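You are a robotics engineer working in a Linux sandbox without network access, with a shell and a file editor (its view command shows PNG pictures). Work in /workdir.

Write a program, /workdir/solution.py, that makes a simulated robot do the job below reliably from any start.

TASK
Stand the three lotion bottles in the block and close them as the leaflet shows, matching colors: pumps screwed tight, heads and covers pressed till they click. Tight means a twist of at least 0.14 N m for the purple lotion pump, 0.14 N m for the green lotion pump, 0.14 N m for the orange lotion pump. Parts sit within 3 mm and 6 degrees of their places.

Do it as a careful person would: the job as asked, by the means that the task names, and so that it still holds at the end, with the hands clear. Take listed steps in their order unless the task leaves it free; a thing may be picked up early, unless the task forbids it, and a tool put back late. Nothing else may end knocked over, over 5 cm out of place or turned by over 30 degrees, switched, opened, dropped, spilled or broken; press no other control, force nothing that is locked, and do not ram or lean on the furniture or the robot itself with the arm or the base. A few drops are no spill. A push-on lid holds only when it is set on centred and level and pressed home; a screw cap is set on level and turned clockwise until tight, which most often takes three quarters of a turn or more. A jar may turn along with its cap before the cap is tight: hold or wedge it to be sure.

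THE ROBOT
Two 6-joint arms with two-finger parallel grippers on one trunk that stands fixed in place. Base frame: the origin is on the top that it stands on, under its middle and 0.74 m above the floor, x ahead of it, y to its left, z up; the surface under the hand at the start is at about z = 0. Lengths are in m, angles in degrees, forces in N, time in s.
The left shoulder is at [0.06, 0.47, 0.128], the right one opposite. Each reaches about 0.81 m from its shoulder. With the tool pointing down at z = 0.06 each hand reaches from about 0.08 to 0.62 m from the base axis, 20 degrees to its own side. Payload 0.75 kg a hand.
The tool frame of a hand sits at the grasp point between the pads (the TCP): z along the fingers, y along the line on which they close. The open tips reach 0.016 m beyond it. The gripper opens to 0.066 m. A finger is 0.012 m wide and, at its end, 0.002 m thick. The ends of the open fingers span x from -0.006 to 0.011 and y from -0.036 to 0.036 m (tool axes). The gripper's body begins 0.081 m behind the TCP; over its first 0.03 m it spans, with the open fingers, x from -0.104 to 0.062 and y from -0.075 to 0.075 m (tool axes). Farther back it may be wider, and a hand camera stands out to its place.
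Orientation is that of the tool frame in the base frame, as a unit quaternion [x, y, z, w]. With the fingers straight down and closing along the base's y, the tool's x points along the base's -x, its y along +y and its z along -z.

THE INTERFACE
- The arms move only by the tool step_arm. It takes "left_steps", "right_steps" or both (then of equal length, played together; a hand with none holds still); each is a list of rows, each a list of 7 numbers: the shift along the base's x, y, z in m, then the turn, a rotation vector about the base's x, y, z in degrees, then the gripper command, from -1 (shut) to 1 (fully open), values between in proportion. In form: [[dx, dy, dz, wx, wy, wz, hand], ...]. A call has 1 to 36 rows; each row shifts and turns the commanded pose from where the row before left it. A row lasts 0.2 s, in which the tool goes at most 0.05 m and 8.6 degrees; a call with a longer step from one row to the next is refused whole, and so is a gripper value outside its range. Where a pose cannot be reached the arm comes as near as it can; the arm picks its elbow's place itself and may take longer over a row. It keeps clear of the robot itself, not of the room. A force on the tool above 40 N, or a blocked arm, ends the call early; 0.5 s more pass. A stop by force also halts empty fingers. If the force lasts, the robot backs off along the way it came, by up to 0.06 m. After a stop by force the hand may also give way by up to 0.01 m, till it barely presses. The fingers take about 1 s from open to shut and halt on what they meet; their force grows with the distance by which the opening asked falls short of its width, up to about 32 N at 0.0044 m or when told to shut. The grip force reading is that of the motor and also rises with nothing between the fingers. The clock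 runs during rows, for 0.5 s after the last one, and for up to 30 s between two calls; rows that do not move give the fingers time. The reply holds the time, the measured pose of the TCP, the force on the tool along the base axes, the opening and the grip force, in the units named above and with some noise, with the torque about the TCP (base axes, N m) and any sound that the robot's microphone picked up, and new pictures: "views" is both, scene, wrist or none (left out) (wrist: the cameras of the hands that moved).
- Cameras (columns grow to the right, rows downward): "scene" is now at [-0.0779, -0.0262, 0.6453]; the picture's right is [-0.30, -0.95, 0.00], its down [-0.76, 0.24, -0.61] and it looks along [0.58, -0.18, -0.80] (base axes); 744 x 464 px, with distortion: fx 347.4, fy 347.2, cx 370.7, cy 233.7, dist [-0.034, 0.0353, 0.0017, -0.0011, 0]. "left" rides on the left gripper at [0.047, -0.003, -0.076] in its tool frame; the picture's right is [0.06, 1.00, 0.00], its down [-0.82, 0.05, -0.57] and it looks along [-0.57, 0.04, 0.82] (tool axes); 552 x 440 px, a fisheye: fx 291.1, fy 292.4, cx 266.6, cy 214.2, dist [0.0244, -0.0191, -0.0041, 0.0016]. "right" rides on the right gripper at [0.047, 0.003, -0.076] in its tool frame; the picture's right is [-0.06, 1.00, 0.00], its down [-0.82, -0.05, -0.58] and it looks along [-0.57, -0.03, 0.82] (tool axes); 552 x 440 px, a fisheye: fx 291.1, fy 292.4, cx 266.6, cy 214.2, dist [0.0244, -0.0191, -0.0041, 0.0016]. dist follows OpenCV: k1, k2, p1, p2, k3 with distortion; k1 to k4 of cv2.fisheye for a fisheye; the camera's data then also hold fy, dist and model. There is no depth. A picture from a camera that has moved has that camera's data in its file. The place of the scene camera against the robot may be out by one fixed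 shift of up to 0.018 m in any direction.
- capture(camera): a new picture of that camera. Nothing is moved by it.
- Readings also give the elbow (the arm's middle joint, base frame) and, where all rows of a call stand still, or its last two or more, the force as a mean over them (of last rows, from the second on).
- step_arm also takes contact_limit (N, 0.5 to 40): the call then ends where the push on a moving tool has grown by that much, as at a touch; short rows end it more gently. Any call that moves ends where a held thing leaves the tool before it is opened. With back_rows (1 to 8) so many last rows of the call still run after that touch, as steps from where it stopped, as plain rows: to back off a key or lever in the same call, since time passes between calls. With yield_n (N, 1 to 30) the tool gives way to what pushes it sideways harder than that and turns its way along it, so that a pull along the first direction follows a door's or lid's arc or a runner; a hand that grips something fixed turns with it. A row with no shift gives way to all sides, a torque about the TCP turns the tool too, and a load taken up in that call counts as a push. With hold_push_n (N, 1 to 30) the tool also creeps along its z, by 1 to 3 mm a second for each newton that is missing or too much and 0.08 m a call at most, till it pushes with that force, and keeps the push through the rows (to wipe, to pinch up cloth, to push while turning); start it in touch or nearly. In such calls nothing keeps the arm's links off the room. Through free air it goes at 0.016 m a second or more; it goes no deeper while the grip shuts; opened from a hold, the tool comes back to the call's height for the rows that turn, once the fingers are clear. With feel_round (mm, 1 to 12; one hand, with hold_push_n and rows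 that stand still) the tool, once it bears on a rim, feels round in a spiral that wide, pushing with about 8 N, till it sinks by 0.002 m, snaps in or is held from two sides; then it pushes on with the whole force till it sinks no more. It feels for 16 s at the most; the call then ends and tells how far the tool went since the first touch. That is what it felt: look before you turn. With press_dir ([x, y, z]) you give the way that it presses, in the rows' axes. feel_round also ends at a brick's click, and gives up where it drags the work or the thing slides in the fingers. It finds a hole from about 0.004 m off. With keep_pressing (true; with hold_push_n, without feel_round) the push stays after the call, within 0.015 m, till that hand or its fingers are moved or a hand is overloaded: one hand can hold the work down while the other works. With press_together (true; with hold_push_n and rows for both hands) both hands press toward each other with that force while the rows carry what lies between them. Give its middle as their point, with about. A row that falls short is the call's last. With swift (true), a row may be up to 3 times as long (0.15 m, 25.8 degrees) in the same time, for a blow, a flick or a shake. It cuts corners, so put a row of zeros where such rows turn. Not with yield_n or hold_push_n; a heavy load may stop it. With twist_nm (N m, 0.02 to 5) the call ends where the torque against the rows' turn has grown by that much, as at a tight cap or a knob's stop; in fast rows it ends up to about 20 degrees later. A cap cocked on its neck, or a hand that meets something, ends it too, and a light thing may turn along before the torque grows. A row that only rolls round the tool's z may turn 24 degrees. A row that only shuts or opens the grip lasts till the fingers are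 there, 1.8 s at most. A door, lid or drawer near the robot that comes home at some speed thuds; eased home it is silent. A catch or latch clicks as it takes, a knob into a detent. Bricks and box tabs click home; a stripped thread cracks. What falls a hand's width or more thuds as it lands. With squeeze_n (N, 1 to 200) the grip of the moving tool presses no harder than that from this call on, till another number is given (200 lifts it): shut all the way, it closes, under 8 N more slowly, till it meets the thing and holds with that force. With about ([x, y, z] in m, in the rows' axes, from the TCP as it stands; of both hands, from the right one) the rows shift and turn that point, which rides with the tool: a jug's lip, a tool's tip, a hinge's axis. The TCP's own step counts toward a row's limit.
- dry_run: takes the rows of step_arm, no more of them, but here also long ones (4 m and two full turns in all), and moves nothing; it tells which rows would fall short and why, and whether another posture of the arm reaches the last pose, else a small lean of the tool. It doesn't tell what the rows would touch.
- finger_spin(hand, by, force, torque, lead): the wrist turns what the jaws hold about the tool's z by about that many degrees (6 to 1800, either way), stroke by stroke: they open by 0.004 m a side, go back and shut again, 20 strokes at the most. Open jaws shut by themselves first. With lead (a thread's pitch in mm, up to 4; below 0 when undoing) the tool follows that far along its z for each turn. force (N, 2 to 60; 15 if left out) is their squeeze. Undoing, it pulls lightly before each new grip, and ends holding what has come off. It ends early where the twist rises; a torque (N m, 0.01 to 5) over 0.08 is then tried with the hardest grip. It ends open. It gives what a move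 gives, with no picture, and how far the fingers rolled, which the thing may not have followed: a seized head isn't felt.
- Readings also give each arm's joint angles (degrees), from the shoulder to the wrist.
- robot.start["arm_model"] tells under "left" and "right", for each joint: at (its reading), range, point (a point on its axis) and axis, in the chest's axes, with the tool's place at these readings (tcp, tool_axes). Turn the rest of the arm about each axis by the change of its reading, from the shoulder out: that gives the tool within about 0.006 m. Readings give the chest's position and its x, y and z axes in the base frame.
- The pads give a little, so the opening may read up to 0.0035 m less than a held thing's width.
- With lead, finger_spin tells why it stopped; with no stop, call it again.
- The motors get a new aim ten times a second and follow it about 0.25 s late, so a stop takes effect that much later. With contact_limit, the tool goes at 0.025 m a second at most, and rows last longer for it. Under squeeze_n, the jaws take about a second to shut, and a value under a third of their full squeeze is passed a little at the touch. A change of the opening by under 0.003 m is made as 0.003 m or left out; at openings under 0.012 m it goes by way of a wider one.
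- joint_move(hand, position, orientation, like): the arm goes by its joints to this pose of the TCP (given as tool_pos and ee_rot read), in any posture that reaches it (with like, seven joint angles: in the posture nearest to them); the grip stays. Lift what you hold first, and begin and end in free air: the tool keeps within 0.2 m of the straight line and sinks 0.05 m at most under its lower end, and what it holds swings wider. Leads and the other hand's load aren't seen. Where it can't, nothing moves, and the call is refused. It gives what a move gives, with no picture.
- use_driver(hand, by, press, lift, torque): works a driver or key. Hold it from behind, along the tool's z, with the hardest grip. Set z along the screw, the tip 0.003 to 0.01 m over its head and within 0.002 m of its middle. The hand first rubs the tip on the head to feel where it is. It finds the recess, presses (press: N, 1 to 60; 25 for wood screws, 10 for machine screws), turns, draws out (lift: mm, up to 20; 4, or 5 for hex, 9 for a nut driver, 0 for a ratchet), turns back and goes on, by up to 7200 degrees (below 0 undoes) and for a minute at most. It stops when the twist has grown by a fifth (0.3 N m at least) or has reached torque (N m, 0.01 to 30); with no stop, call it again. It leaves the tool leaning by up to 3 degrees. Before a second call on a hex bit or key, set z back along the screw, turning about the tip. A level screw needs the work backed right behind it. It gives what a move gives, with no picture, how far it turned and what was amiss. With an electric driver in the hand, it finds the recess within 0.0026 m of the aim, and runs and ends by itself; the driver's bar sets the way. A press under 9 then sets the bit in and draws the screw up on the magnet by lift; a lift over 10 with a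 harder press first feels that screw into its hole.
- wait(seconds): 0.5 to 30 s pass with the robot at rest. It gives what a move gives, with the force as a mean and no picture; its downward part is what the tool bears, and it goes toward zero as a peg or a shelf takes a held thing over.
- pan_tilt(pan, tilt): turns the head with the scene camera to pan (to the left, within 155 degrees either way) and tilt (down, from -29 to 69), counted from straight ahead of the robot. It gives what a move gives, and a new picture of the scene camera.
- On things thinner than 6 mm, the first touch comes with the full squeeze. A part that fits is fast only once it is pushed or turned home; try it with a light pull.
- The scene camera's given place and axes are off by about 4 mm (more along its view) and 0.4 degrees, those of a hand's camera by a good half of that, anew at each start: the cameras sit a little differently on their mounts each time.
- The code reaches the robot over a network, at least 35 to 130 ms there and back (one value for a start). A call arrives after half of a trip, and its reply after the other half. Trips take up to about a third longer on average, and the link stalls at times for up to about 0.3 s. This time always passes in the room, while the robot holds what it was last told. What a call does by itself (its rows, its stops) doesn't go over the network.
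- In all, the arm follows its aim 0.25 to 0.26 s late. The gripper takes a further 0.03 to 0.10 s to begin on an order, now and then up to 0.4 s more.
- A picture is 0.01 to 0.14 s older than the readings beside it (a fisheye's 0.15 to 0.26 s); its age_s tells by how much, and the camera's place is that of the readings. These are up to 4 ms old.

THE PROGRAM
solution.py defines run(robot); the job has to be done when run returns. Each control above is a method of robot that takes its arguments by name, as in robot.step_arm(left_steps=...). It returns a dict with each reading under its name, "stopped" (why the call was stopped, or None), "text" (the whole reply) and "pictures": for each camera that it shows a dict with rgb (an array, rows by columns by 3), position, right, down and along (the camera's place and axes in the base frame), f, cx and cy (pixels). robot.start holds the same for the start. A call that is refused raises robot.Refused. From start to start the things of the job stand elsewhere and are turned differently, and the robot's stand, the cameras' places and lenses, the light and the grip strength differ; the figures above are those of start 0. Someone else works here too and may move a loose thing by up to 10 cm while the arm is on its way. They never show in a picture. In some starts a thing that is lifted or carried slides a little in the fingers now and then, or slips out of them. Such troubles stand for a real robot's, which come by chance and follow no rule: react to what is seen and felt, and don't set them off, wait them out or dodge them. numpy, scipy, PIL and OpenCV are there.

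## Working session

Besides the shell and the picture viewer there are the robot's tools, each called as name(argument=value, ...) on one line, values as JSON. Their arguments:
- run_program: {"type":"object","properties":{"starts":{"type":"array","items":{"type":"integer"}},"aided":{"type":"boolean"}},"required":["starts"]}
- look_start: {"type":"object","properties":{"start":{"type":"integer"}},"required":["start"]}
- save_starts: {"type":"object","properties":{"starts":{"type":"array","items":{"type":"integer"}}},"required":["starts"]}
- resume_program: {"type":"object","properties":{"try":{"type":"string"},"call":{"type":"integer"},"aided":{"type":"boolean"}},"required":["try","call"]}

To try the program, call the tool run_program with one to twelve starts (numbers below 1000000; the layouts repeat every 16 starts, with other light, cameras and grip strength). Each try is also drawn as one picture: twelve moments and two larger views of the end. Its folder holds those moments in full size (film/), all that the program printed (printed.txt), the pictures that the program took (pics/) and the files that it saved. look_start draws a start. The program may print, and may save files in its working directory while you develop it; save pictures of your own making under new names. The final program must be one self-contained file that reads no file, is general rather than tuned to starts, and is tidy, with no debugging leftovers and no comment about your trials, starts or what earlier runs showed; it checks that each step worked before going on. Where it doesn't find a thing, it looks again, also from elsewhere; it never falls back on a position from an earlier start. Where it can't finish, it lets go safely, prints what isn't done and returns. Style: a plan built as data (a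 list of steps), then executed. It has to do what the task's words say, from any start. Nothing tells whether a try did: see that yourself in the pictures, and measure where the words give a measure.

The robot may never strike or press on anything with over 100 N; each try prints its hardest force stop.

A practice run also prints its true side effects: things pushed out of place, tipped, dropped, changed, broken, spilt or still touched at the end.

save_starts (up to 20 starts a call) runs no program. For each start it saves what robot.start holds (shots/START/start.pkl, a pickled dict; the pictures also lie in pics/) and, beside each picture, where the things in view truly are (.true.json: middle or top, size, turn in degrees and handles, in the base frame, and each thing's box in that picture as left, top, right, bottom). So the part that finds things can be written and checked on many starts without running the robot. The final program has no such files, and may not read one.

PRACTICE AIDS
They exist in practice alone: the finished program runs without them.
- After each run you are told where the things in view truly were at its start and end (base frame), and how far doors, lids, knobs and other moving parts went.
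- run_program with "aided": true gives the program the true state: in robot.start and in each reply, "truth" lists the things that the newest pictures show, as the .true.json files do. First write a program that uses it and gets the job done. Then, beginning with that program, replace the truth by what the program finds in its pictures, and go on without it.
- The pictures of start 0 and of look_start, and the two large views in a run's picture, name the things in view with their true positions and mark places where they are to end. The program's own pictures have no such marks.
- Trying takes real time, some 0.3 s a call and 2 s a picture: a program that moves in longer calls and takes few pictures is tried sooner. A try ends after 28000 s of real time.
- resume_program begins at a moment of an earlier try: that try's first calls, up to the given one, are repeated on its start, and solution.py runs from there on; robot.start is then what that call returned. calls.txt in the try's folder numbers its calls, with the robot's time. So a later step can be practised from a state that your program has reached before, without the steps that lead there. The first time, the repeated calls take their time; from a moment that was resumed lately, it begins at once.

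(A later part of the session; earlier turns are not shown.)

```bash
cd /workdir && ls && ls src dev | head -120 && wc -l src/*
```

```text
__pycache__
build.sh
dev
exp
mkexp.sh
pics
runs
shots
solution.py
src
start0
tmp
dev:
all19.sh
all25.sh
allfake.sh
base0.py
base1.py
calls.py
caselib.py
cases.py
closelib.py
cmd_.py
dbg.sh
ed.py
fake.py
fixed.py
geo.py
inhand.py
joints.py
kin0.py
lib.py
lint.py
maps.py
misaim.py
mksnap.py
mont.py
notes.py
pics.py
srv.py
t1.py
t10.py
t11.py
t12.py
t13.py
t14.py
t15.py
t16.py
t17.py
t18.py
t19.py
t2.py
t20.py
t21.py
t22.py
t23.py
t24.py
t25.py
t26.py
t27.py
t28.py
t29.py
t3.py
t30.py
t31.py
t32.py
t33.py
t34.py
t35.py
t36.py
t37.py
t38.py
t4.py
t40.py
t41.py
t42.py
t43.py
t44.py
t45.py
t46.py
t47.py
t48.py
t49.py
t5.py
t50.py
t51.py
t52.py
t53.py
t54.py
t55.py
t56.py
t57.py
t58.py
t59.py
t6.py
t60.py
t61.py
t62.py
t63.py
t7.py
t70.py
t71.py
t72.py
t73.py
t74.py
t75.py
t76.py
t8.py
t9.py
tail.py
truth.py
vis0.py
zoom.py

src:
a_math.py
b_camera.py
c_fixtures.py
d_parts.py
e_arm.py
f_plan.py
g_steps.py
   135 src/a_math.py
   177 src/b_camera.py
   320 src/c_fixtures.py
   347 src/d_parts.py
   192 src/e_arm.py
   378 src/f_plan.py
   569 src/g_steps.py
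  2118 total
```

```bash
cd /workdir && cat src/g_steps.py
```

```text
# ---------------------------------------------------------------- the job

@dataclass
class Seat:
    """Where a kind of part ends, and how it gets there. All heights but the first count from that place."""
    height: float  # of its origin over the pocket's floor
    loose: float  # where it rests before it is fastened
    entry: float  # where it can catch on a rim
    clear: float  # where it is free of what is below
    lean: float  # the most that the hand may lean, in degrees
    push: float  # the force with which it is set on
    base: str  # the part that it goes on


SEATS = {"bottle": Seat(0.035, 0.0, 0.0238, 0.05, 46, 5, None),
         "pump": Seat(0.07955, 0.005, 0.01475, 0.085, 61, 5, "bottle"),
         "head": Seat(0.1093, 0.002, 0.0065, 0.026, 46, 14, "pump"),
         "cover": Seat(0.1058, 0.002, 0.006, 0.042, 46, 14, "head")}
RECIPE = (("bottle", ("place",)),
          ("pump", ("place", "screw")),
          ("head", ("place", "press")),
          ("cover", ("place", "press")))
TWIST, PITCH, MOST_PRESS = 0.2, 0.0033, 32
TRIES, ROUNDS = 6, 24

PARK = (0.30, 0.42, 0.25, 0, 0)
SURVEY = np.array([(0.40, 0.16, 0.19, -15, -8), (0.25, 0.04, 0.19, 35, -10), (0.30, 0.14, 0.20, 75, -10),
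                   (0.12, 0.16, 0.20, 80, 0), (0.15, 0.12, 0.21, -75, 10), (0.25, 0.26, 0.20, -178, -5),
                   (0.22, 0.28, 0.22, -25, 0), (0.36, 0.36, 0.19, -90, 12), (0.47, 0.27, 0.19, -140, -12),
                   (0.42, 0.12, 0.19, -175, -15)])
UNSEEN = box((0.3, 0, 0), (0.32, 0.45, 0.145))


def mirrored(hand, x, y, z, yaw, lean):
    """A tool pose given for the left arm, for either arm."""
    return pose((x, -SIDE[hand] * y, z), downward(-SIDE[hand] * yaw * DEG, lean * DEG))


@dataclass
class Hold:
    """A part in a hand; `grip` is its pose in the tool's axes."""
    arm: Arm
    part: Part
    grip: np.ndarray
    width: float
    down: np.ndarray  # where gravity pointed, in the tool's axes, when the part was last seen
    pushed: bool = False  # whether it has been pushed against something since, and so may have turned

    @property
    def is_firm(self):
        return abs(self.arm.width + 0.001 - self.width) < 0.004


@dataclass
class Step:
    action: str
    part: Part


class Job:
    def __init__(self, robot):
        self.link, self.calibration = Link(robot), Calibration()
        self.arms = {hand: Arm(self.link, hand, self.calibration) for hand in HANDS}
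        self.parts = {(colour, kind): Part(colour, kind) for kind in SHAPES for colour in COLOURS}
        self.hold, self.chance = None, np.random.default_rng(0)

    # ------------------------------------------------------------ what stands where

    def other(self, arm):
        return next(a for a in self.arms.values() if a is not arm)

    def base(self, part):
        return self.parts.get((part.colour, SEATS[part.kind].base))

    def seat_pose(self, part, above=0.0):
        return self.calibration.place("block") @ pose(POCKETS[part.colour] + (SEATS[part.kind].height + above) * Z)

    def seat(self, part):
        seat = SEATS[part.kind]
        return Site(self.seat_pose(part, seat.loose), np.array([(seat.clear - seat.loose) * Z]), seat.lean * DEG, True)

    def over_seat(self, part):
        """How high the part stands over its final place; infinite if it is anywhere else."""
        if part.T is None:
            return np.inf
        miss = inv(self.seat_pose(part)) @ part.T
        straight = miss[2, 2] > np.cos(25 * DEG) and (part.shape.round or miss[0, 0] > np.cos(20 * DEG))
        return miss[2, 3] if straight and norm(miss[:2, 3]) < 0.004 and miss[2, 3] > -0.004 else np.inf

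    def is_set_on(self, part):
        seat = SEATS[part.kind]
        return self.over_seat(part) < (seat.loose + seat.entry) / 2

    def part_solids(self, *without):
        return [s for part in self.parts.values() if part not in without for s in part.solids]

    def solids(self, *without):
        return self.calibration.solids() + self.part_solids(*without)

    def planner(self, part, extra=()):
        stand = [Solid(s.T, s.half + GUARD * (s.half[2] > 0.05), True) for s in STAND]
        fixtures = self.calibration.solids(["block", "rack", "leaflet"])
        obstacles = [*fixtures, *self.part_solids(part), *stand, *WALLS, *extra]
        parked = {hand: arm_solids(other, mirrored(other, *PARK)) for hand, other in zip(HANDS, HANDS[::-1])}
        return Planner(self.calibration, part, obstacles, parked, self.chance if part.failures else None)

    # ------------------------------------------------------------ moving and looking

    def travel(self, arm, T, extra=()):
        """Takes the hand, with what it holds, through free air to T."""
        balls, held = hand_balls(round(max(arm.opening, arm.width), 3)), []
        if self.hold and self.hold.arm is arm:
            held, own = [self.hold.part], self.hold.part.shape.balls
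            balls = np.vstack([balls, np.c_[carry(self.hold.grip, own[:, :3]), own[:, 3]]])
        other = self.other(arm)
        solids = [TABLE, *STAND, *WALLS, *self.solids(*held), *arm_solids(other.hand, other.pose), *extra]
        for margin in (0.022, 0.014, 0.008, 0.004) if np.isfinite(arm.joints(T)).all() else ():
            path = free_path(arm, arm.joints(T), balls, solids, self.chance, margin)
            if path is not None:
                return arm.follow(path)
        raise Trouble(f"the {arm.hand} arm has no free way", (arm.hand, T))

    def park(self, arm, extra=()):
        T = mirrored(arm.hand, *PARK)
        if norm(arm.pose[:3, 3] - T[:3, 3]) > 0.03:
            arm.opening = min(arm.opening, arm.width)
            self.travel(arm, T, extra)

    def call_in(self, hand):
        """The arm of this hand, with the other one out of its way."""
        self.park(self.other(self.arms[hand]))
        return self.arms[hand]

    @contextlib.contextmanager
    def block_measured(self):
        """Lets the parts that stand in the block go along with it while its place is measured."""
        riders, before = [p for p in self.parts.values() if self.is_set_on(p)], self.calibration.place("block")
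        yield
        for part in riders:
            part.T = self.seat_pose(part) if part.done else self.calibration.place("block") @ inv(before) @ part.T

    def look(self, arm):
        """Takes a picture with the arm's camera and refines the calibration by it."""
        view = arm.take_picture()
        view.screens = arm_solids(self.other(arm).hand, self.other(arm).pose)
        if self.hold:
            self.hold.part.T = arm.pose @ self.hold.grip
        self.calibration.drift(arm.hand)
        with self.block_measured():
            view.met = self.calibration.update(view, self.part_solids())
        view.to_arm = self.calibration.camera(view) @ inv(view.T)
        self.calibration.balance(view)
        return view

    def watch(self, arm):
        """Takes a picture, in which block and rack have to be where they were."""
        view = self.look(arm)
        for name in ("block", "rack"):
            if len(view.met[name]) >= 40 and view.met[name].mean() < 0.25:
                raise Trouble(f"the {name} is not where it was")
        return view

    def refit(self, part, view, prior):
        """Corrects the part's pose by a picture; the part has to be near if that place is in plain sight."""
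        solids = self.solids(part)
        T, quality = fit(part, part.T, [view], solids, prior)
        if quality < 0.5 and not self.is_set_on(part):
            nearby = [shifted(part.T, rot(Z * turn) @ X * far) for turn in ANGLES[::6] for far in (0.007, 0.014)]
            there, better = max((fit(part, start, [view], solids, prior) for start in nearby), key=lambda f: f[1])
            T, quality = (there, better) if better > max(quality + 0.15, 0.5) else (T, quality)
        self.note("refit", part, T, quality)
        part.quality = quality
        if quality > (0.24 if norm(T[:3, 3] - part.middle) < 0.002 else 0.33):
            part.T = T
        elif (outline(part, part.T, view, solids)[:, 9:11] == 0).all(1).sum() >= 12:
            raise Trouble(f"the {part} is not where it should be")

    def check_hold(self, view):
        """Measures how the part sits in the fingers. Returns how far it has slid, at its ends."""
        hold, part = self.hold, self.hold.part
        if not hold.is_firm:
            raise Trouble(f"the {part} is not in the fingers")
        tool, solids = inv(view.to_arm) @ hold.arm.pose, self.solids(part)

        def best_fit(moves, turn, shift):
            prior = spread((1, turn, 1), (shift, 0.0008, shift), tool[:3, :3])
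            reaches = (0.004, 0.003, 0.002, 0.0012, 0.0006)
            starts = [tool @ move @ hold.grip for move in moves]
            return max((fit(part, start, [view], solids, prior, reaches) for start in starts), key=lambda f: f[1])

        down = unit(-tool[2, :3] * [1, 0, 1])
        ways = [down] + [hold.down] * bool(hold.down @ down < 0.98)
        slides = [pose(way * far) for way in ways for far in np.arange(0.004, 0.025, 0.004)]
        pivots = [pose(PAD - down * rise, rot(Y * turn)) @ pose(-PAD) for turn in ANGLES[19:30] for rise in (0, 0.004)]
        T, quality = best_fit([np.eye(4)], 1.5, 0.0015)
        self.note("hold", part, T, quality, tool @ hold.grip)
        for moves, turn in ((slides, 0.5), (pivots, 5)):
            if moves is slides or hold.pushed or quality < 0.2:
                moved, better = best_fit(moves, turn, 0.003)
                if better > max(quality + 0.1, 0.35):
                    T, quality = moved, better
                    self.note("hold", part, moved, better, tool @ hold.grip)
        ends = np.outer([part.shape.bottom, part.shape.top], Z)
        before, hold.grip, hold.down, hold.pushed = hold.grip, inv(tool) @ T, down, False
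        return norm(carry(hold.grip, ends) - carry(before, ends)).max()

    def look_at(self, part, side):
        hand, tool = self.planner(part).viewpoint(side)
        arm = self.call_in(hand)
        arm.opening = FULL_OPENING
        self.travel(arm, tool)
        return self.look(arm)

    def sweep(self, arm, attempt):
        """Takes the hand's camera over its half of the table; later attempts vary the viewpoints."""
        arm.opening, views = FULL_OPENING, []
        for stop in SURVEY + (attempt > 0) * self.chance.uniform(-1, 1, SURVEY.shape) * [0.025, 0.04, 0, 12, 4]:
            with contextlib.suppress(Trouble):
                self.travel(arm, mirrored(arm.hand, *stop), [UNSEEN])
                views.append(self.look(arm))
        self.park(arm, [UNSEEN])
        met = np.concatenate([[0], *(m for view in views for m in view.met.values())])
        if met.mean() < 0.68 - 0.04 * attempt:
            self.calibration.forget(arm.hand)
            raise Trouble(f"the {arm.hand} camera's pictures do not agree")
        return views

    def survey(self, attempt):
        """Looks over the whole table with the head, then with each hand, and finds all parts."""
        for arm in self.arms.values():
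            self.park(arm, [UNSEEN])
        pan = 4 + (attempt > 0) * self.chance.uniform(-4, 4)
        overview = View("scene", self.link.call("pan_tilt", pan=pan, tilt=54)["pictures"]["scene"])
        self.calibration.balance(overview)
        with self.block_measured():
            for name in FIXTURES:
                known = self.calibration.confirm_fixture(overview, name)
                if not (known or self.calibration.find_fixture(overview, name)):
                    raise Trouble(f"the {name} was not found")
        views = [overview] + [view for arm in self.arms.values() for view in self.sweep(arm, attempt)]
        for view in views:
            self.calibration.update(view, keep=False)
            self.calibration.balance(view)
        self.find(self.review(views), views)
        for part in self.parts.values():
            part.gap = min(part.gap, self.over_seat(part)) if self.is_set_on(part) else np.inf

    def review(self, views):
        """Confirms the parts that are known, from the top of each bottle down. Returns the others."""
        lost = []
        for colour in COLOURS:
            capped = False
            for part in (self.parts[colour, kind] for kind in reversed(SHAPES)):
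                if not (capped and part.done) and not self.confirm(part, views):
                    part.T, part.done = None, False
                    lost.append(part)
                capped |= self.is_set_on(part)
        return lost

    def confirm(self, part, views):
        """Whether the part is still about where it was last; refines its pose."""
        if part.T is None:
            return False
        T, quality = fit_again(part, part.T, views, self.solids(part))
        self.note("confirm", part, T, quality)
        part.T = T
        part.done &= self.is_set_on(part)
        return quality > (0.4 if part.done else 0.5)

    def find(self, parts, views):
        """Searches for the parts; looks closely at those whose pose, label or open end is in doubt."""
        for closer in (True, False):
            for part in parts:
                part.T = None
            find_parts({part: self.seat_pose(part, SEATS[part.kind].loose) for part in parts}, views, self.solids())
            vague = [p for p in parts if closer and p.T is not None and p.quality < 0.55]
            for part, way in itertools.product(vague, ANGLES[::16]):
                with contextlib.suppress(Trouble):
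                    views.append(self.look_at(part, rot(Z * way) @ unit(X + Z)))
            if not vague:
                break
        for part in parts:
            part.T = part.T if part.quality > 0.4 else None
        for part in (p for p in parts if p.T is not None):
            faces = [-Z, Z] if part.shape.round else [-X, X, -Y, Y]
            for side in [part.T[:3, :3] @ face for face in faces]:
                if orient(part, views, self.solids(part)) < 0.6 and side[2] > -0.5:
                    with contextlib.suppress(Trouble):
                        views.append(self.look_at(part, side))
            self.note("found", part, part.T, part.quality, orient(part, views, self.solids(part)))

    # ------------------------------------------------------------ handling

    def aim(self, arm, part, tool, opening):
        """Takes the open hand to before the part. Returns the tool pose, corrected by a look from there."""
        arm.opening = opening
        self.travel(arm, arm.eased(withdrawn(part.shape, tool)))
        view, before = self.watch(arm), part.T
        self.refit(part, view, spread((0.7, 0.7, 5) if part.upright else (2, 2, 5), (0.003, 0.003, 0.001)))
        return view.to_arm @ part.T @ inv(before) @ tool

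    def reach_for(self, arm, part, tool, across=0.001, along=0.0012):
        near = withdrawn(part.shape, tool, 0.6)
        arm.move(near)
        arm.settle(near, 0.0015, 0.006, 2)
        arm.move(withdrawn(part.shape, tool, 0.04), 0.005)
        arm.settle(tool, across, along)

    def grip(self, arm, part, width):
        arm.set_jaws(0, squeeze_n=part.shape.squeeze)
        if abs(arm.width + 0.001 - width) > 0.003:
            raise Trouble(f"the fingers did not close on the {part} as they should")

    def pick(self, part, direct=True):
        """Lifts the part with the grasp that its route begins with. Returns the site to take it to."""
        for _ in range(3):
            site, grasp, goal = self.planner(part).route(self.seat(part), direct)
            arm, part.T = self.call_in(grasp.hand), site.T
            tool = self.aim(arm, part, grasp.tool, grasp.opening)
            if norm(tool[:3, 3] - grasp.tool[:3, 3]) < 0.005:
                break
        else:
            raise Trouble(f"the {part} does not keep still")
        self.reach_for(arm, part, tool)
        self.grip(arm, part, grasp.width)
        tool = arm.pose
        grip = inv(tool) @ part.T
        grip[1, 3] -= carry(grip, grip[:3, 2] @ (PAD - grip[:3, 3]) * Z)[1]
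        self.hold, arm.load = Hold(arm, part, grip, grasp.width, unit(-tool[2, :3] * [1, 0, 1])), part.shape.weight
        for shift in site.way_out:
            arm.move(shifted(tool, shift), 0.006)
        self.check_hold(self.look(arm))
        return goal if np.isfinite(self.planner(part).release(self.hold, goal).cost) else self.spare_site()

    def spare_site(self):
        """The free spot on which the held part can best be set down."""
        planner = self.planner(self.hold.part)
        sites = planner.stations()
        costs = [planner.release(self.hold, site).cost for site in sites]
        if not np.isfinite(costs).any():
            raise Trouble(f"there is no room for the {self.hold.part}")
        return sites[np.argmin(costs)]

    def carry_to(self, site):
        """Takes the held part to above a site. Returns how to leave it there, and the view from above."""
        hold = self.hold
        for _ in range(3):
            release = self.planner(hold.part).release(hold, site)
            if not np.isfinite(release.cost):
                break
            placed = release.tool @ hold.grip
            self.travel(hold.arm, shifted(release.tool, site.way_out[-1]))
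            view = self.watch(hold.arm)
            if self.check_hold(view) < 0.005:
                release.tool = placed @ inv(hold.grip)
                return release, view
        raise Trouble(f"the {hold.part} sits badly in the fingers")

    def lower(self, arm, tool, above):
        """Goes straight down to a height over a tool pose, and arrives there going down."""
        arm.move(pose((*tool[:2, 3], arm.pose[2, 3] - 0.003), tool[:3, :3]), 0.003)
        arm.move(shifted(tool, (above + 0.006) * Z), 0.006)
        arm.settle(shifted(tool, (above + 0.005) * Z), 0.0006, 0.0015)
        arm.move(shifted(tool, above * Z), 0.002)

    def let_go(self, opening):
        """Opens the hand, draws it back and sees where the part has come to rest."""
        arm, part = self.hold.arm, self.hold.part
        part.T, tool = arm.pose @ self.hold.grip, arm.pose
        arm.set_jaws(opening)
        self.hold, arm.load = None, 0.0
        arm.move(withdrawn(part.shape, tool))
        return self.look(arm)

    def set_down(self, site):
        part = self.hold.part
        release, _ = self.carry_to(site)
        self.lower(self.hold.arm, release.tool, 0.0)
        placed = release.tool @ self.hold.grip
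        view = self.let_go(release.opening)
        part.T = placed
        self.refit(part, view, spread((2, 2, 8), (0.006, 0.006, 0.001)))

    def set_on(self, site):
        """Puts the held part into its pocket, or onto the part below it, feeling for the fit."""
        arm, part = self.hold.arm, self.hold.part
        seat, base, snaps = SEATS[part.kind], self.base(part), self.link.snaps
        for _ in range(3):
            release, view = self.carry_to(site)
            target = self.seat_pose(part, seat.loose)
            if base:
                with contextlib.suppress(Trouble):
                    self.refit(base, view, spread(0.5, (0.001, 0.001, 0.0005)))
                target = shifted(target, (base.middle - self.seat_pose(base)[:3, 3]) * [1, 1, 0])
            tool = view.to_arm @ target @ inv(site.T) @ release.tool
            self.lower(arm, tool, seat.entry - seat.loose + 0.002)
            arm.push(seat.push, feel_round=3)
            clicked = self.link.snaps > snaps
            self.note("felt", part, arm.pose, 0, tool, arm.last_push)
            if clicked or arm.pose[2, 3] - tool[2, 3] < (seat.entry - seat.loose) / 2:
                break
            self.hold.pushed = True
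            arm.move(shifted(arm.pose, site.way_out[-1] - (seat.entry - seat.loose) * Z), 0.006)
        else:
            raise Trouble(f"the {part} does not go in")
        view = self.let_go(release.opening)
        part.gap = 0 if clicked else seat.loose
        part.T = self.seat_pose(part, part.gap)
        self.refit(part, view, spread(2, (0.001, 0.001, 0.006)))
        if not self.is_set_on(part):
            raise Trouble(f"the {part} does not sit right")
        part.done = clicked or base is None

    def recover(self):
        """Sets down what a hand holds, and takes both hands out of the way."""
        hold = self.hold
        if hold and hold.is_firm and "left the tool" not in str(self.link.state["stopped"]):
            with contextlib.suppress(*SETBACKS):
                self.put_away(hold)
        if self.hold:
            self.hold, hold.part.T = None, None
        for arm in self.arms.values():
            arm.load = 0.0
            with contextlib.suppress(*SETBACKS):
                if arm.opening == 0 and arm.width > 0.002:
                    arm.set_jaws(min(arm.width + 0.012, FULL_OPENING))
                if arm.pose[2, 3] < 0.17:
                    arm.move(arm.pose @ pose(-0.04 * Z))

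    def put_away(self, hold):
        self.check_hold(self.look(hold.arm))
        release = self.planner(hold.part).release(hold, self.spare_site())
        self.travel(hold.arm, shifted(release.tool, 0.035 * Z))
        hold.arm.move(release.tool, 0.003, may_stop=True)
        self.let_go(release.opening)

    # ------------------------------------------------------------ the steps of the plan

    def set_aside(self, part):
        """Moves a part to a free spot while it can still be reached."""
        self.set_down(self.pick(part, direct=False))

    def place(self, part):
        for _ in range(5):
            if self.is_set_on(part):
                part.done |= part.kind == "bottle"
                return
            site = self.pick(part)
            (self.set_on if site.seat else self.set_down)(site)
        raise Trouble(f"the {part} did not get to its place")

    def stroke(self, part):
        """Grips the pump and turns it as far as the wrist goes. Returns the angle, and whether the twist stopped it."""
        part.T = self.seat_pose(part, max(part.gap, 0))
        hand, tools = self.planner(part).stroke(self.seat_pose(part)[:3, 3])
        arm, width = self.call_in(hand), part.shape.grips[0][2]
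        aimed = self.aim(arm, part, tools[0], width + 0.016)
        if part.quality < 0.25 or not self.is_set_on(part):
            raise Trouble(f"the {part} does not sit right")
        tools = tools + pose((aimed - tools[0])[:3, 3] * [1, 1, 0]) - np.eye(4)
        self.reach_for(arm, part, tools[0], 0.0012, 0.003)
        path = arm.pose @ inv(tools[0]) @ tools
        twists = arm.commands(arm.leading(arm.joint_path(path[1:])))
        self.grip(arm, part, width)
        reply = arm.play(twists, may_stop=True, twist_nm=TWIST, hold_push_n=3, press_dir=[0, 0, -1])
        done = norm(arm.pose[:3, 0] - path[:, :3, 0]).argmin()
        self.note("stroke", part, arm.pose, done * 7.5, path[done], reply)
        angle = ANGLES[done] - ANGLES[0]
        part.gap -= PITCH * angle / (2 * np.pi)
        arm.set_jaws(width + 0.016)
        arm.move(withdrawn(part.shape, tools[done], 0.5))
        arm.move(arm.eased(withdrawn(part.shape, tools[done])))
        return angle, "torque grew" in str(reply["stopped"])

    def screw(self, part):
        """Turns the pump clockwise, stroke by stroke, until it is down and resists the full twist twice running."""
        stalls = 0
        for _ in range(16):
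            angle, stalled = self.stroke(part)
            stalls = stalled * (1 + stalls * (angle < 30 * DEG))
            if stalls == 2:
                break
        else:
            raise Trouble(f"the {part} does not tighten")
        if part.gap > 0.0018:
            raise Trouble(f"the {part} is not screwed down")
        part.T, part.done = self.seat_pose(part), True

    def press(self, part):
        """Presses on the part with shut fingers, harder each time, until it clicks."""
        if part.done:
            return
        site = Site(pose(part.middle), np.array([0.02 * Z]), 31 * DEG, True)
        tips = np.array([grasp_pose((part.shape.top + 0.001, 0), 0, lean) for lean in ANGLES[20:29]])
        grasp = self.planner(part).choose(site, (site.T @ about_axis(part.shape) @ tips[:, None]).reshape(-1, 4, 4), 0)
        if not np.isfinite(grasp.cost):
            raise Trouble(f"no hand can press the {part}")
        arm, snaps = self.call_in(grasp.hand), self.link.snaps
        arm.opening = 0
        self.travel(arm, shifted(grasp.tool, 0.025 * Z))
        self.lower(arm, grasp.tool, 0.002)
        for force in (15, 23, MOST_PRESS):
            if self.link.snaps == snaps:
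                arm.push(force, 12)
                self.note("press", part, arm.pose, force, grasp.tool, arm.last_push)
        arm.move(shifted(arm.pose, 0.03 * Z))
        if self.link.snaps == snaps and part.gap > 0.001:
            raise Trouble(f"the {part} did not click")
        part.T, part.gap, part.done = self.seat_pose(part), 0, True

    # ------------------------------------------------------------ the plan

    def in_the_way(self):
        """The loose parts that will be much harder to take once the bottles stand in the block."""
        bottles = [p for p in self.parts.values() if p.kind == "bottle" and not p.done]
        standing = [s.placed(self.seat_pose(p)) for p in bottles for s in p.shape.solids]
        near = [p for p in self.parts.values() if p.kind != "bottle" and p.T is not None and not self.is_set_on(p)
                and any(s.distance(p.middle) < 0.1 for s in standing)]
        return [p for p in near if self.planner(p, standing).difficulty > max(self.planner(p).difficulty + 0.4, 0.9)]

    def is_due(self, part):
        """Whether the part is still to be done, and neither it nor a part below it has been given up."""
        base = self.base(part)
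        return not part.done and part.failures < TRIES and (base is None or base.done or self.is_due(base))

    def plan(self):
        """The steps that are left, in the leaflet's order; within a kind, the easiest part goes first."""
        steps = [Step("set_aside", part) for part in self.in_the_way() if part.failures < 2]
        for kind, actions in RECIPE:
            parts = [p for p in self.parts.values() if p.kind == kind and self.is_due(p)]
            parts.sort(key=lambda p: (p.failures, 9 if p.T is None else self.planner(p).difficulty))
            steps += [Step(action, part) for part in parts for action in actions]
        return steps

    def execute(self, steps):
        for step in steps:
            try:
                if step.part.T is None:
                    raise Trouble(f"the {step.part} was not found")
                self.note("step", step.part, step.action)
                getattr(self, step.action)(step.part)
            except SETBACKS as trouble:
                step.part.failures += 1
                step.part.blocked += getattr(trouble, "blocked", ())
                raise

    def work(self):
        """Looks, plans and acts until a last look shows that nothing is left to do."""
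        for attempt in range(ROUNDS):
            try:
                self.survey(attempt)
                steps = self.plan()
                if not steps:
                    break
                self.execute(steps)
            except SETBACKS as trouble:
                print(f"Looking again: {trouble}.")
                self.recover()
        for arm in self.arms.values():
            with contextlib.suppress(*SETBACKS):
                self.park(arm)
        left = [str(part) for part in self.parts.values() if not part.done]
        print("Not done: " + ", ".join(left) + "." if left else "All three bottles are closed.")


def run(robot):
    Job(robot).work()
```

```bash
cd /workdir && cat src/e_arm.py src/a_math.py
```

```text
# ---------------------------------------------------------------- driving an arm

FULL_OPENING = 0.066
CAMERA, SIGHT = np.array([0.047, 0, -0.0757]), unit(np.array([-0.57, 0, 0.82]))  # in tool axes
SLACK = DEG * np.array([0.4, 1.3, 0.65, 1.5, 1.7, 1.5])  # by how much each joint trails its command, per N m
STIFFNESS = 2500  # N / m, of the hand against what it presses on


class Trouble(Exception):
    """A step did not go as planned; the robot looks again and plans anew."""

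    def __init__(self, text, *blocked):
        super().__init__(text)
        self.blocked = blocked  # pairs of a hand and a pose that it could not get to


SETBACKS = (Trouble, ValueError, IndexError)  # the latter two arise where a fit or search has nothing to go by


class Link:
    """Calls the robot and keeps its newest readings."""

    def __init__(self, robot):
        self.robot, self.state, self.snaps = robot, dict(robot.start), 0

    def call(self, name, **arguments):
        try:
            reply = getattr(self.robot, name)(**arguments)
        except self.robot.Refused as refusal:
            raise Trouble(f"{name} was refused: {refusal}") from None
        self.state = {key: value for key, value in self.state.items() if "mean" not in key} | reply
        self.snaps += "snap" in str(reply.get("heard"))
        return reply


def sag(hand, q):
    """By how much each soft joint's command has to lead it to bear the arm's weight."""
    _, axes, T = chain(hand, q)
    upper, fore = np.sin(q[1] + CRANK), np.sin(q[1] + q[2])
    wrist = axes @ np.cross(Z, T[:3, 2]) * [0, 0, 0, -0.7, -0.5, 0]
    return DEG * (wrist + [0, -0.24 - 1.55 * upper - 0.24 * fore, -0.2 + 0.1 * upper - 0.2 * fore, 0, 0, 0])


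def friction(hand, q):
    """By how much more a moving joint trails its command; at the shoulder that grows with the load."""
    return SLACK * [0.08, 0.41 + 0.305 * abs(sag(hand, q)[1]) / DEG, 0.55, 0.03, 0.115, 0.02]


class Arm:
    """One arm, moved in true (calibrated) coordinates. Its commands lead the joints by sag and friction."""

    def __init__(self, link, hand, calibration):
        self.link, self.hand, self.calibration = link, hand, calibration
        self.opening, self.load, self.camera_shifts = FULL_OPENING, 0.0, []

    def reading(self, name):
        return np.array(self.link.state[f"{self.hand}_{name}"], float)

    @property
    def q(self):
        coarse = self.reading("joint angles")[[0, 1, 3, 4, 5, 6]] * DEG
        T = pose(self.reading("tool_pos"), Rotation.from_quat(self.reading("ee_rot")).as_matrix())
        fine = inverse_near(self.hand, T, coarse)
        return fine if np.abs(fine - coarse).max() < 2 * DEG else coarse

    @property
    def pose(self):
        return self.calibration.tool(self.hand, self.q)

    @property
    def width(self):
        return float(self.reading("gripper_width"))

    def joints(self, T):
        return self.calibration.joints(self.hand, T)

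    def eased(self, T):
        """T, leaning outward as far as it takes to keep the elbow well bent."""
        axis = np.cross(unit((T[:3, 3] - SHOULDER[self.hand]) * [1, 1, 0]), Z)
        leaning = [nudged(T, np.r_[axis * lean * DEG, 0 * Z]) for lean in range(0, 11, 2)]
        return next((L for L in leaning if self.joints(L)[2] > 44 * DEG), leaning[-1])

    def load_torques(self, q):
        return -self.load * jacobian(self.hand, q)[5]

    def strain(self):
        """The joints' torques that the arm's own weight and its load do not explain."""
        if f"{self.hand}_mean force" not in self.link.state:
            self.play(may_stop=True)
        q = self.q
        points, axes, _ = chain(self.hand, q)
        torques = np.cross(axes, points[3] - points) @ self.reading("mean force") + axes @ self.reading("torque")
        return torques - self.load_torques(q) - [0, 0.135 - 0.094 * sag(self.hand, q)[1] / DEG, 0.06, 0, 0, 0]

    def lead(self):
        """The share of each joint's friction by which the command now leads it."""
        limit = 1.2 + 0.4 * self.load
        return np.clip(-SLACK * self.strain() / friction(self.hand, self.q), -limit, limit)

    def contact(self):
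        """The force on the tool that friction does not explain."""
        excess = self.strain() + self.lead() * friction(self.hand, self.q) / SLACK
        return np.linalg.lstsq(jacobian(self.hand, self.q)[3:].T, excess, rcond=None)[0]

    def play(self, twists=(), still=3, may_stop=False, **options):
        """Moves the command by the twists, then rests. Returns the last reply."""
        grip, rows = float(np.clip(2 * self.opening / FULL_OPENING - 1, -1, 1)), []
        for step in twists:
            n = int(max(norm(step[3:]) / 0.049, norm(step[:3]) / (8.4 * DEG))) + 1
            rows += [[*step[3:] / n, *step[:3] / n / DEG, grip]] * n
        rows += [[0, 0, 0, 0, 0, 0, grip]] * still
        for batch in np.array_split(rows, (len(rows) + 35) // 36):
            reply = self.link.call("step_arm", **{f"{self.hand}_steps": batch.tolist()}, **options)
            if reply["stopped"] and not may_stop:
                raise Trouble(f"the {self.hand} arm was stopped: {reply['stopped']}")
            if reply["stopped"]:
                break
        return reply

    def commands(self, targets):
        """The twists that take the command through pairs of joint angles and leads."""
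        poses = [forward(self.hand, q + sag(self.hand, q) - SLACK * self.load_torques(q) + by * friction(self.hand, q))
                 for q, by in [(self.q, self.lead()), *targets]]
        return list(map(twist_between, poses, poses[1:]))

    def leading(self, path):
        """Pairs each posture of a path with the leads that get the joints there."""
        lead = self.lead()
        for q, step in zip(path, np.diff(path, axis=0, prepend=[self.q])):
            lead = np.where(np.abs(step) > 0.02 * DEG, np.sign(step), lead)
            yield q, lead

    def joint_path(self, poses):
        path = self.joints(np.array(poses))
        if not np.isfinite(path).all() or np.abs(np.diff(path, axis=0, prepend=[self.q])).max() > 45 * DEG:
            raise Trouble("a pose is out of reach")
        return path

    def follow(self, path, **options):
        """Runs through a list of joint angles."""
        return self.play(self.commands(self.leading(path)), **options)

    def move(self, T, pace=0.008, **options):
        """Goes straight to T, by `pace` in each row."""
        start = self.pose
        step = twist_between(start, T)
        n = int(max(norm(step[3:]), norm(step[:3]) / 8) / pace) + 1
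        return self.follow(self.joint_path([nudged(start, step * k / n) for k in range(1, n + 1)]), **options)

    def settle(self, T, across, along, rounds=8):
        """Corrects the command until the tool rests at T, sparing the sticky shoulder; gives way to what it touches."""
        limits = np.r_[[1.2 * DEG] * 3, across, across, along]
        for _ in range(rounds):
            lead, force, q, miss = self.lead(), self.contact(), self.q, twist_between(self.pose, T) / limits
            if norm(force) > 4:
                self.play([np.r_[0 * Z, force / STIFFNESS]])
                break
            if max(norm(miss[:3]), norm(miss[3:5]), abs(miss[5])) < 1:
                break
            for used in (np.arange(6) != 1, np.ones(6)):
                J = jacobian(self.hand, q) / limits[:, None] * used
                step = np.linalg.solve(J.T @ J + 0.05 / DEG ** 2 * np.eye(6), J.T @ miss)
                if norm(miss - J @ step) < 0.7:
                    break
            off = np.abs(J * step).max(0) > 0.3
            self.play(self.commands([(q + 0.9 * off * step, np.where(off, np.sign(step), 0.7 * lead))]))
        miss = twist_between(self.pose, T)
        if norm(miss[3:5]) > 0.005 or abs(miss[5]) > along + 0.004:
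            raise Trouble(f"the {self.hand} hand could not be brought into place", (self.hand, T))

    def take_picture(self):
        """A view from the hand's camera, its place freed of the steady shift between camera and tool readings."""
        view = View(self.hand, self.play(still=2, views="wrist")["pictures"][self.hand], self.q)
        self.camera_shifts.append(view.eye - carry(forward(self.hand, view.q), CAMERA + 0.0028 * SIDE[self.hand] * Y))
        view.read = shifted(view.read, -np.mean(self.camera_shifts, 0))
        view.T = self.calibration.camera(view)
        view.mask_fingers(self.pose, self.width)
        return view

    def set_jaws(self, opening, **options):
        self.opening = opening
        return self.play(**options)

    def push(self, force, rows=10, **options):
        """Creeps straight down until it presses with the force, then takes the load off again."""
        self.play(still=rows, may_stop=True, hold_push_n=force, press_dir=[0, 0, -1], **options)
        self.play(may_stop=True)
        load = self.link.state.get(f"{self.hand}_mean force", 0 * Z)[2]
        if load > 5:
            self.play([np.r_[0 * Z, (load - 3) / STIFFNESS * Z]])
"""Stands three lotion bottles in their block and closes them with pump, head and cover."""
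import contextlib
import functools
import itertools
from dataclasses import dataclass

import cv2
import numpy as np
from scipy import ndimage
from scipy.spatial.transform import Rotation

# ---------------------------------------------------------------- poses (4 x 4 matrices; m, rad)

DEG = np.pi / 180
X, Y, Z = np.eye(3)


def rot(vector):
    return cv2.Rodrigues(np.asarray(vector, float))[0]


def rotvec(matrix):
    return Rotation.from_matrix(matrix).as_rotvec()


def pose(place=(0, 0, 0), turn=None):
    T = np.eye(4)
    T[:3, 3] = place
    if turn is not None:
        T[:3, :3] = turn
    return T


def inv(T):
    return pose(-T[:3, 3] @ T[:3, :3], T[:3, :3].T)


def carry(T, points):
    return np.asarray(points, float) @ T[:3, :3].T + T[:3, 3]


def carry_each(T, point):
    return T[..., :3, :3] @ point + T[..., :3, 3]


def shifted(T, by):
    return pose(T[:3, 3] + by, T[:3, :3])


def nudged(T, twist):
    """T turned about its own origin by twist[:3] and shifted by twist[3:], in outer axes."""
    return pose(T[:3, 3] + twist[3:], rot(twist[:3]) @ T[:3, :3])


def twist_between(A, B):
    return np.r_[rotvec(B[:3, :3] @ A[:3, :3].T), B[:3, 3] - A[:3, 3]]


def norm(v):
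    return np.sqrt(np.einsum("...i,...i", v, v))


def unit(v):
    return v / (norm(v)[..., None] + 1e-12)


def turn_onto(a, b):
    """The shortest rotation that takes direction a to direction b."""
    axis = np.cross(a, b)
    if norm(axis) < 1e-9:
        axis = np.cross(a, X if abs(a[0]) < 0.9 else Y) * 1e-9
    return rot(unit(axis * 1e6) * np.arctan2(norm(axis), a @ b))


def downward(yaw, lean=0.0):
    """Tool axes with the fingers down, leaning by `lean` toward the heading `yaw`."""
    return rot(Z * yaw) @ rot(Y * (np.pi - lean))


# ---------------------------------------------------------------- arm kinematics

HANDS = ("left", "right")
SIDE = {"left": -1.0, "right": 1.0}
SHOULDER = {h: np.array([0.06, -0.47 * s, 0.1279]) for h, s in SIDE.items()}
UPPER_ARM, FOREARM, HAND_LENGTH = np.hypot(0.3, 0.06), 0.3, 0.1997
CRANK = np.arctan2(0.06, 0.3)


def chain(hand, q):
    """Shoulder, elbow and wrist, the six joint axes and the tool pose at joint angles q."""
    s = SIDE[hand]
    waist = rot(Z * s * q[0])
    forearm = waist @ rot(Y * (q[1] + q[2]))
    rolled = forearm @ rot(Z * s * q[3])
    tool = rolled @ rot(Y * q[4]) @ rot(Z * s * q[5])
    elbow = SHOULDER[hand] + UPPER_ARM * waist @ [np.sin(q[1] + CRANK), 0, np.cos(q[1] + CRANK)]
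    wrist = elbow + FOREARM * forearm[:, 2]
    points = np.array([SHOULDER[hand], SHOULDER[hand], elbow, wrist, wrist, wrist])
    axes = np.array([s * Z, waist[:, 1], waist[:, 1], s * forearm[:, 2], rolled[:, 1], s * tool[:, 2]])
    return points, axes, pose(wrist + HAND_LENGTH * tool[:, 2], tool)


def forward(hand, q):
    return chain(hand, q)[2]


def jacobian(hand, q):
    """Rows: the tool's turn, then its shift, for each joint (columns)."""
    points, axes, T = chain(hand, q)
    return np.c_[axes, np.cross(axes, T[:3, 3] - points)].T


def inverse(hand, T, flipped=False):
    """Joint angles for one tool pose or a stack of them; NaN where out of reach."""
    s = SIDE[hand]
    R = T[..., :3, :3]
    w = T[..., :3, 3] - HAND_LENGTH * R[..., 2] - SHOULDER[hand]
    d = np.where(norm(w) < UPPER_ARM + FOREARM - 1e-4, np.maximum(norm(w), 0.01), np.nan)
    heading = np.arctan2(w[..., 1], w[..., 0])
    slope = np.arctan2(norm(w[..., :2]), w[..., 2])
    upper = slope - np.arccos((UPPER_ARM ** 2 + d * d - FOREARM ** 2) / (2 * UPPER_ARM * d)) - CRANK
    fore = slope + np.arccos((FOREARM ** 2 + d * d - UPPER_ARM ** 2) / (2 * FOREARM * d))
    ch, sh, cf, sf = np.cos(heading), np.sin(heading), np.cos(fore), np.sin(fore)
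    back = np.stack([ch * cf, sh * cf, -sf, -sh, ch, 0 * ch, ch * sf, sh * sf, cf], -1)
    M = back.reshape(R.shape) @ R
    k = -1.0 if flipped else 1.0
    return np.stack([s * heading, upper, fore - upper,
                     s * np.arctan2(k * M[..., 1, 2], k * M[..., 0, 2]),
                     k * np.arccos(np.clip(M[..., 2, 2], -1, 1)),
                     s * np.arctan2(k * M[..., 2, 1], -k * M[..., 2, 0])], -1)


def inverse_near(hand, T, like):
    both = [inverse(hand, T, flipped) for flipped in (False, True)]
    return min(both, key=lambda q: np.abs(q - like).sum())
```

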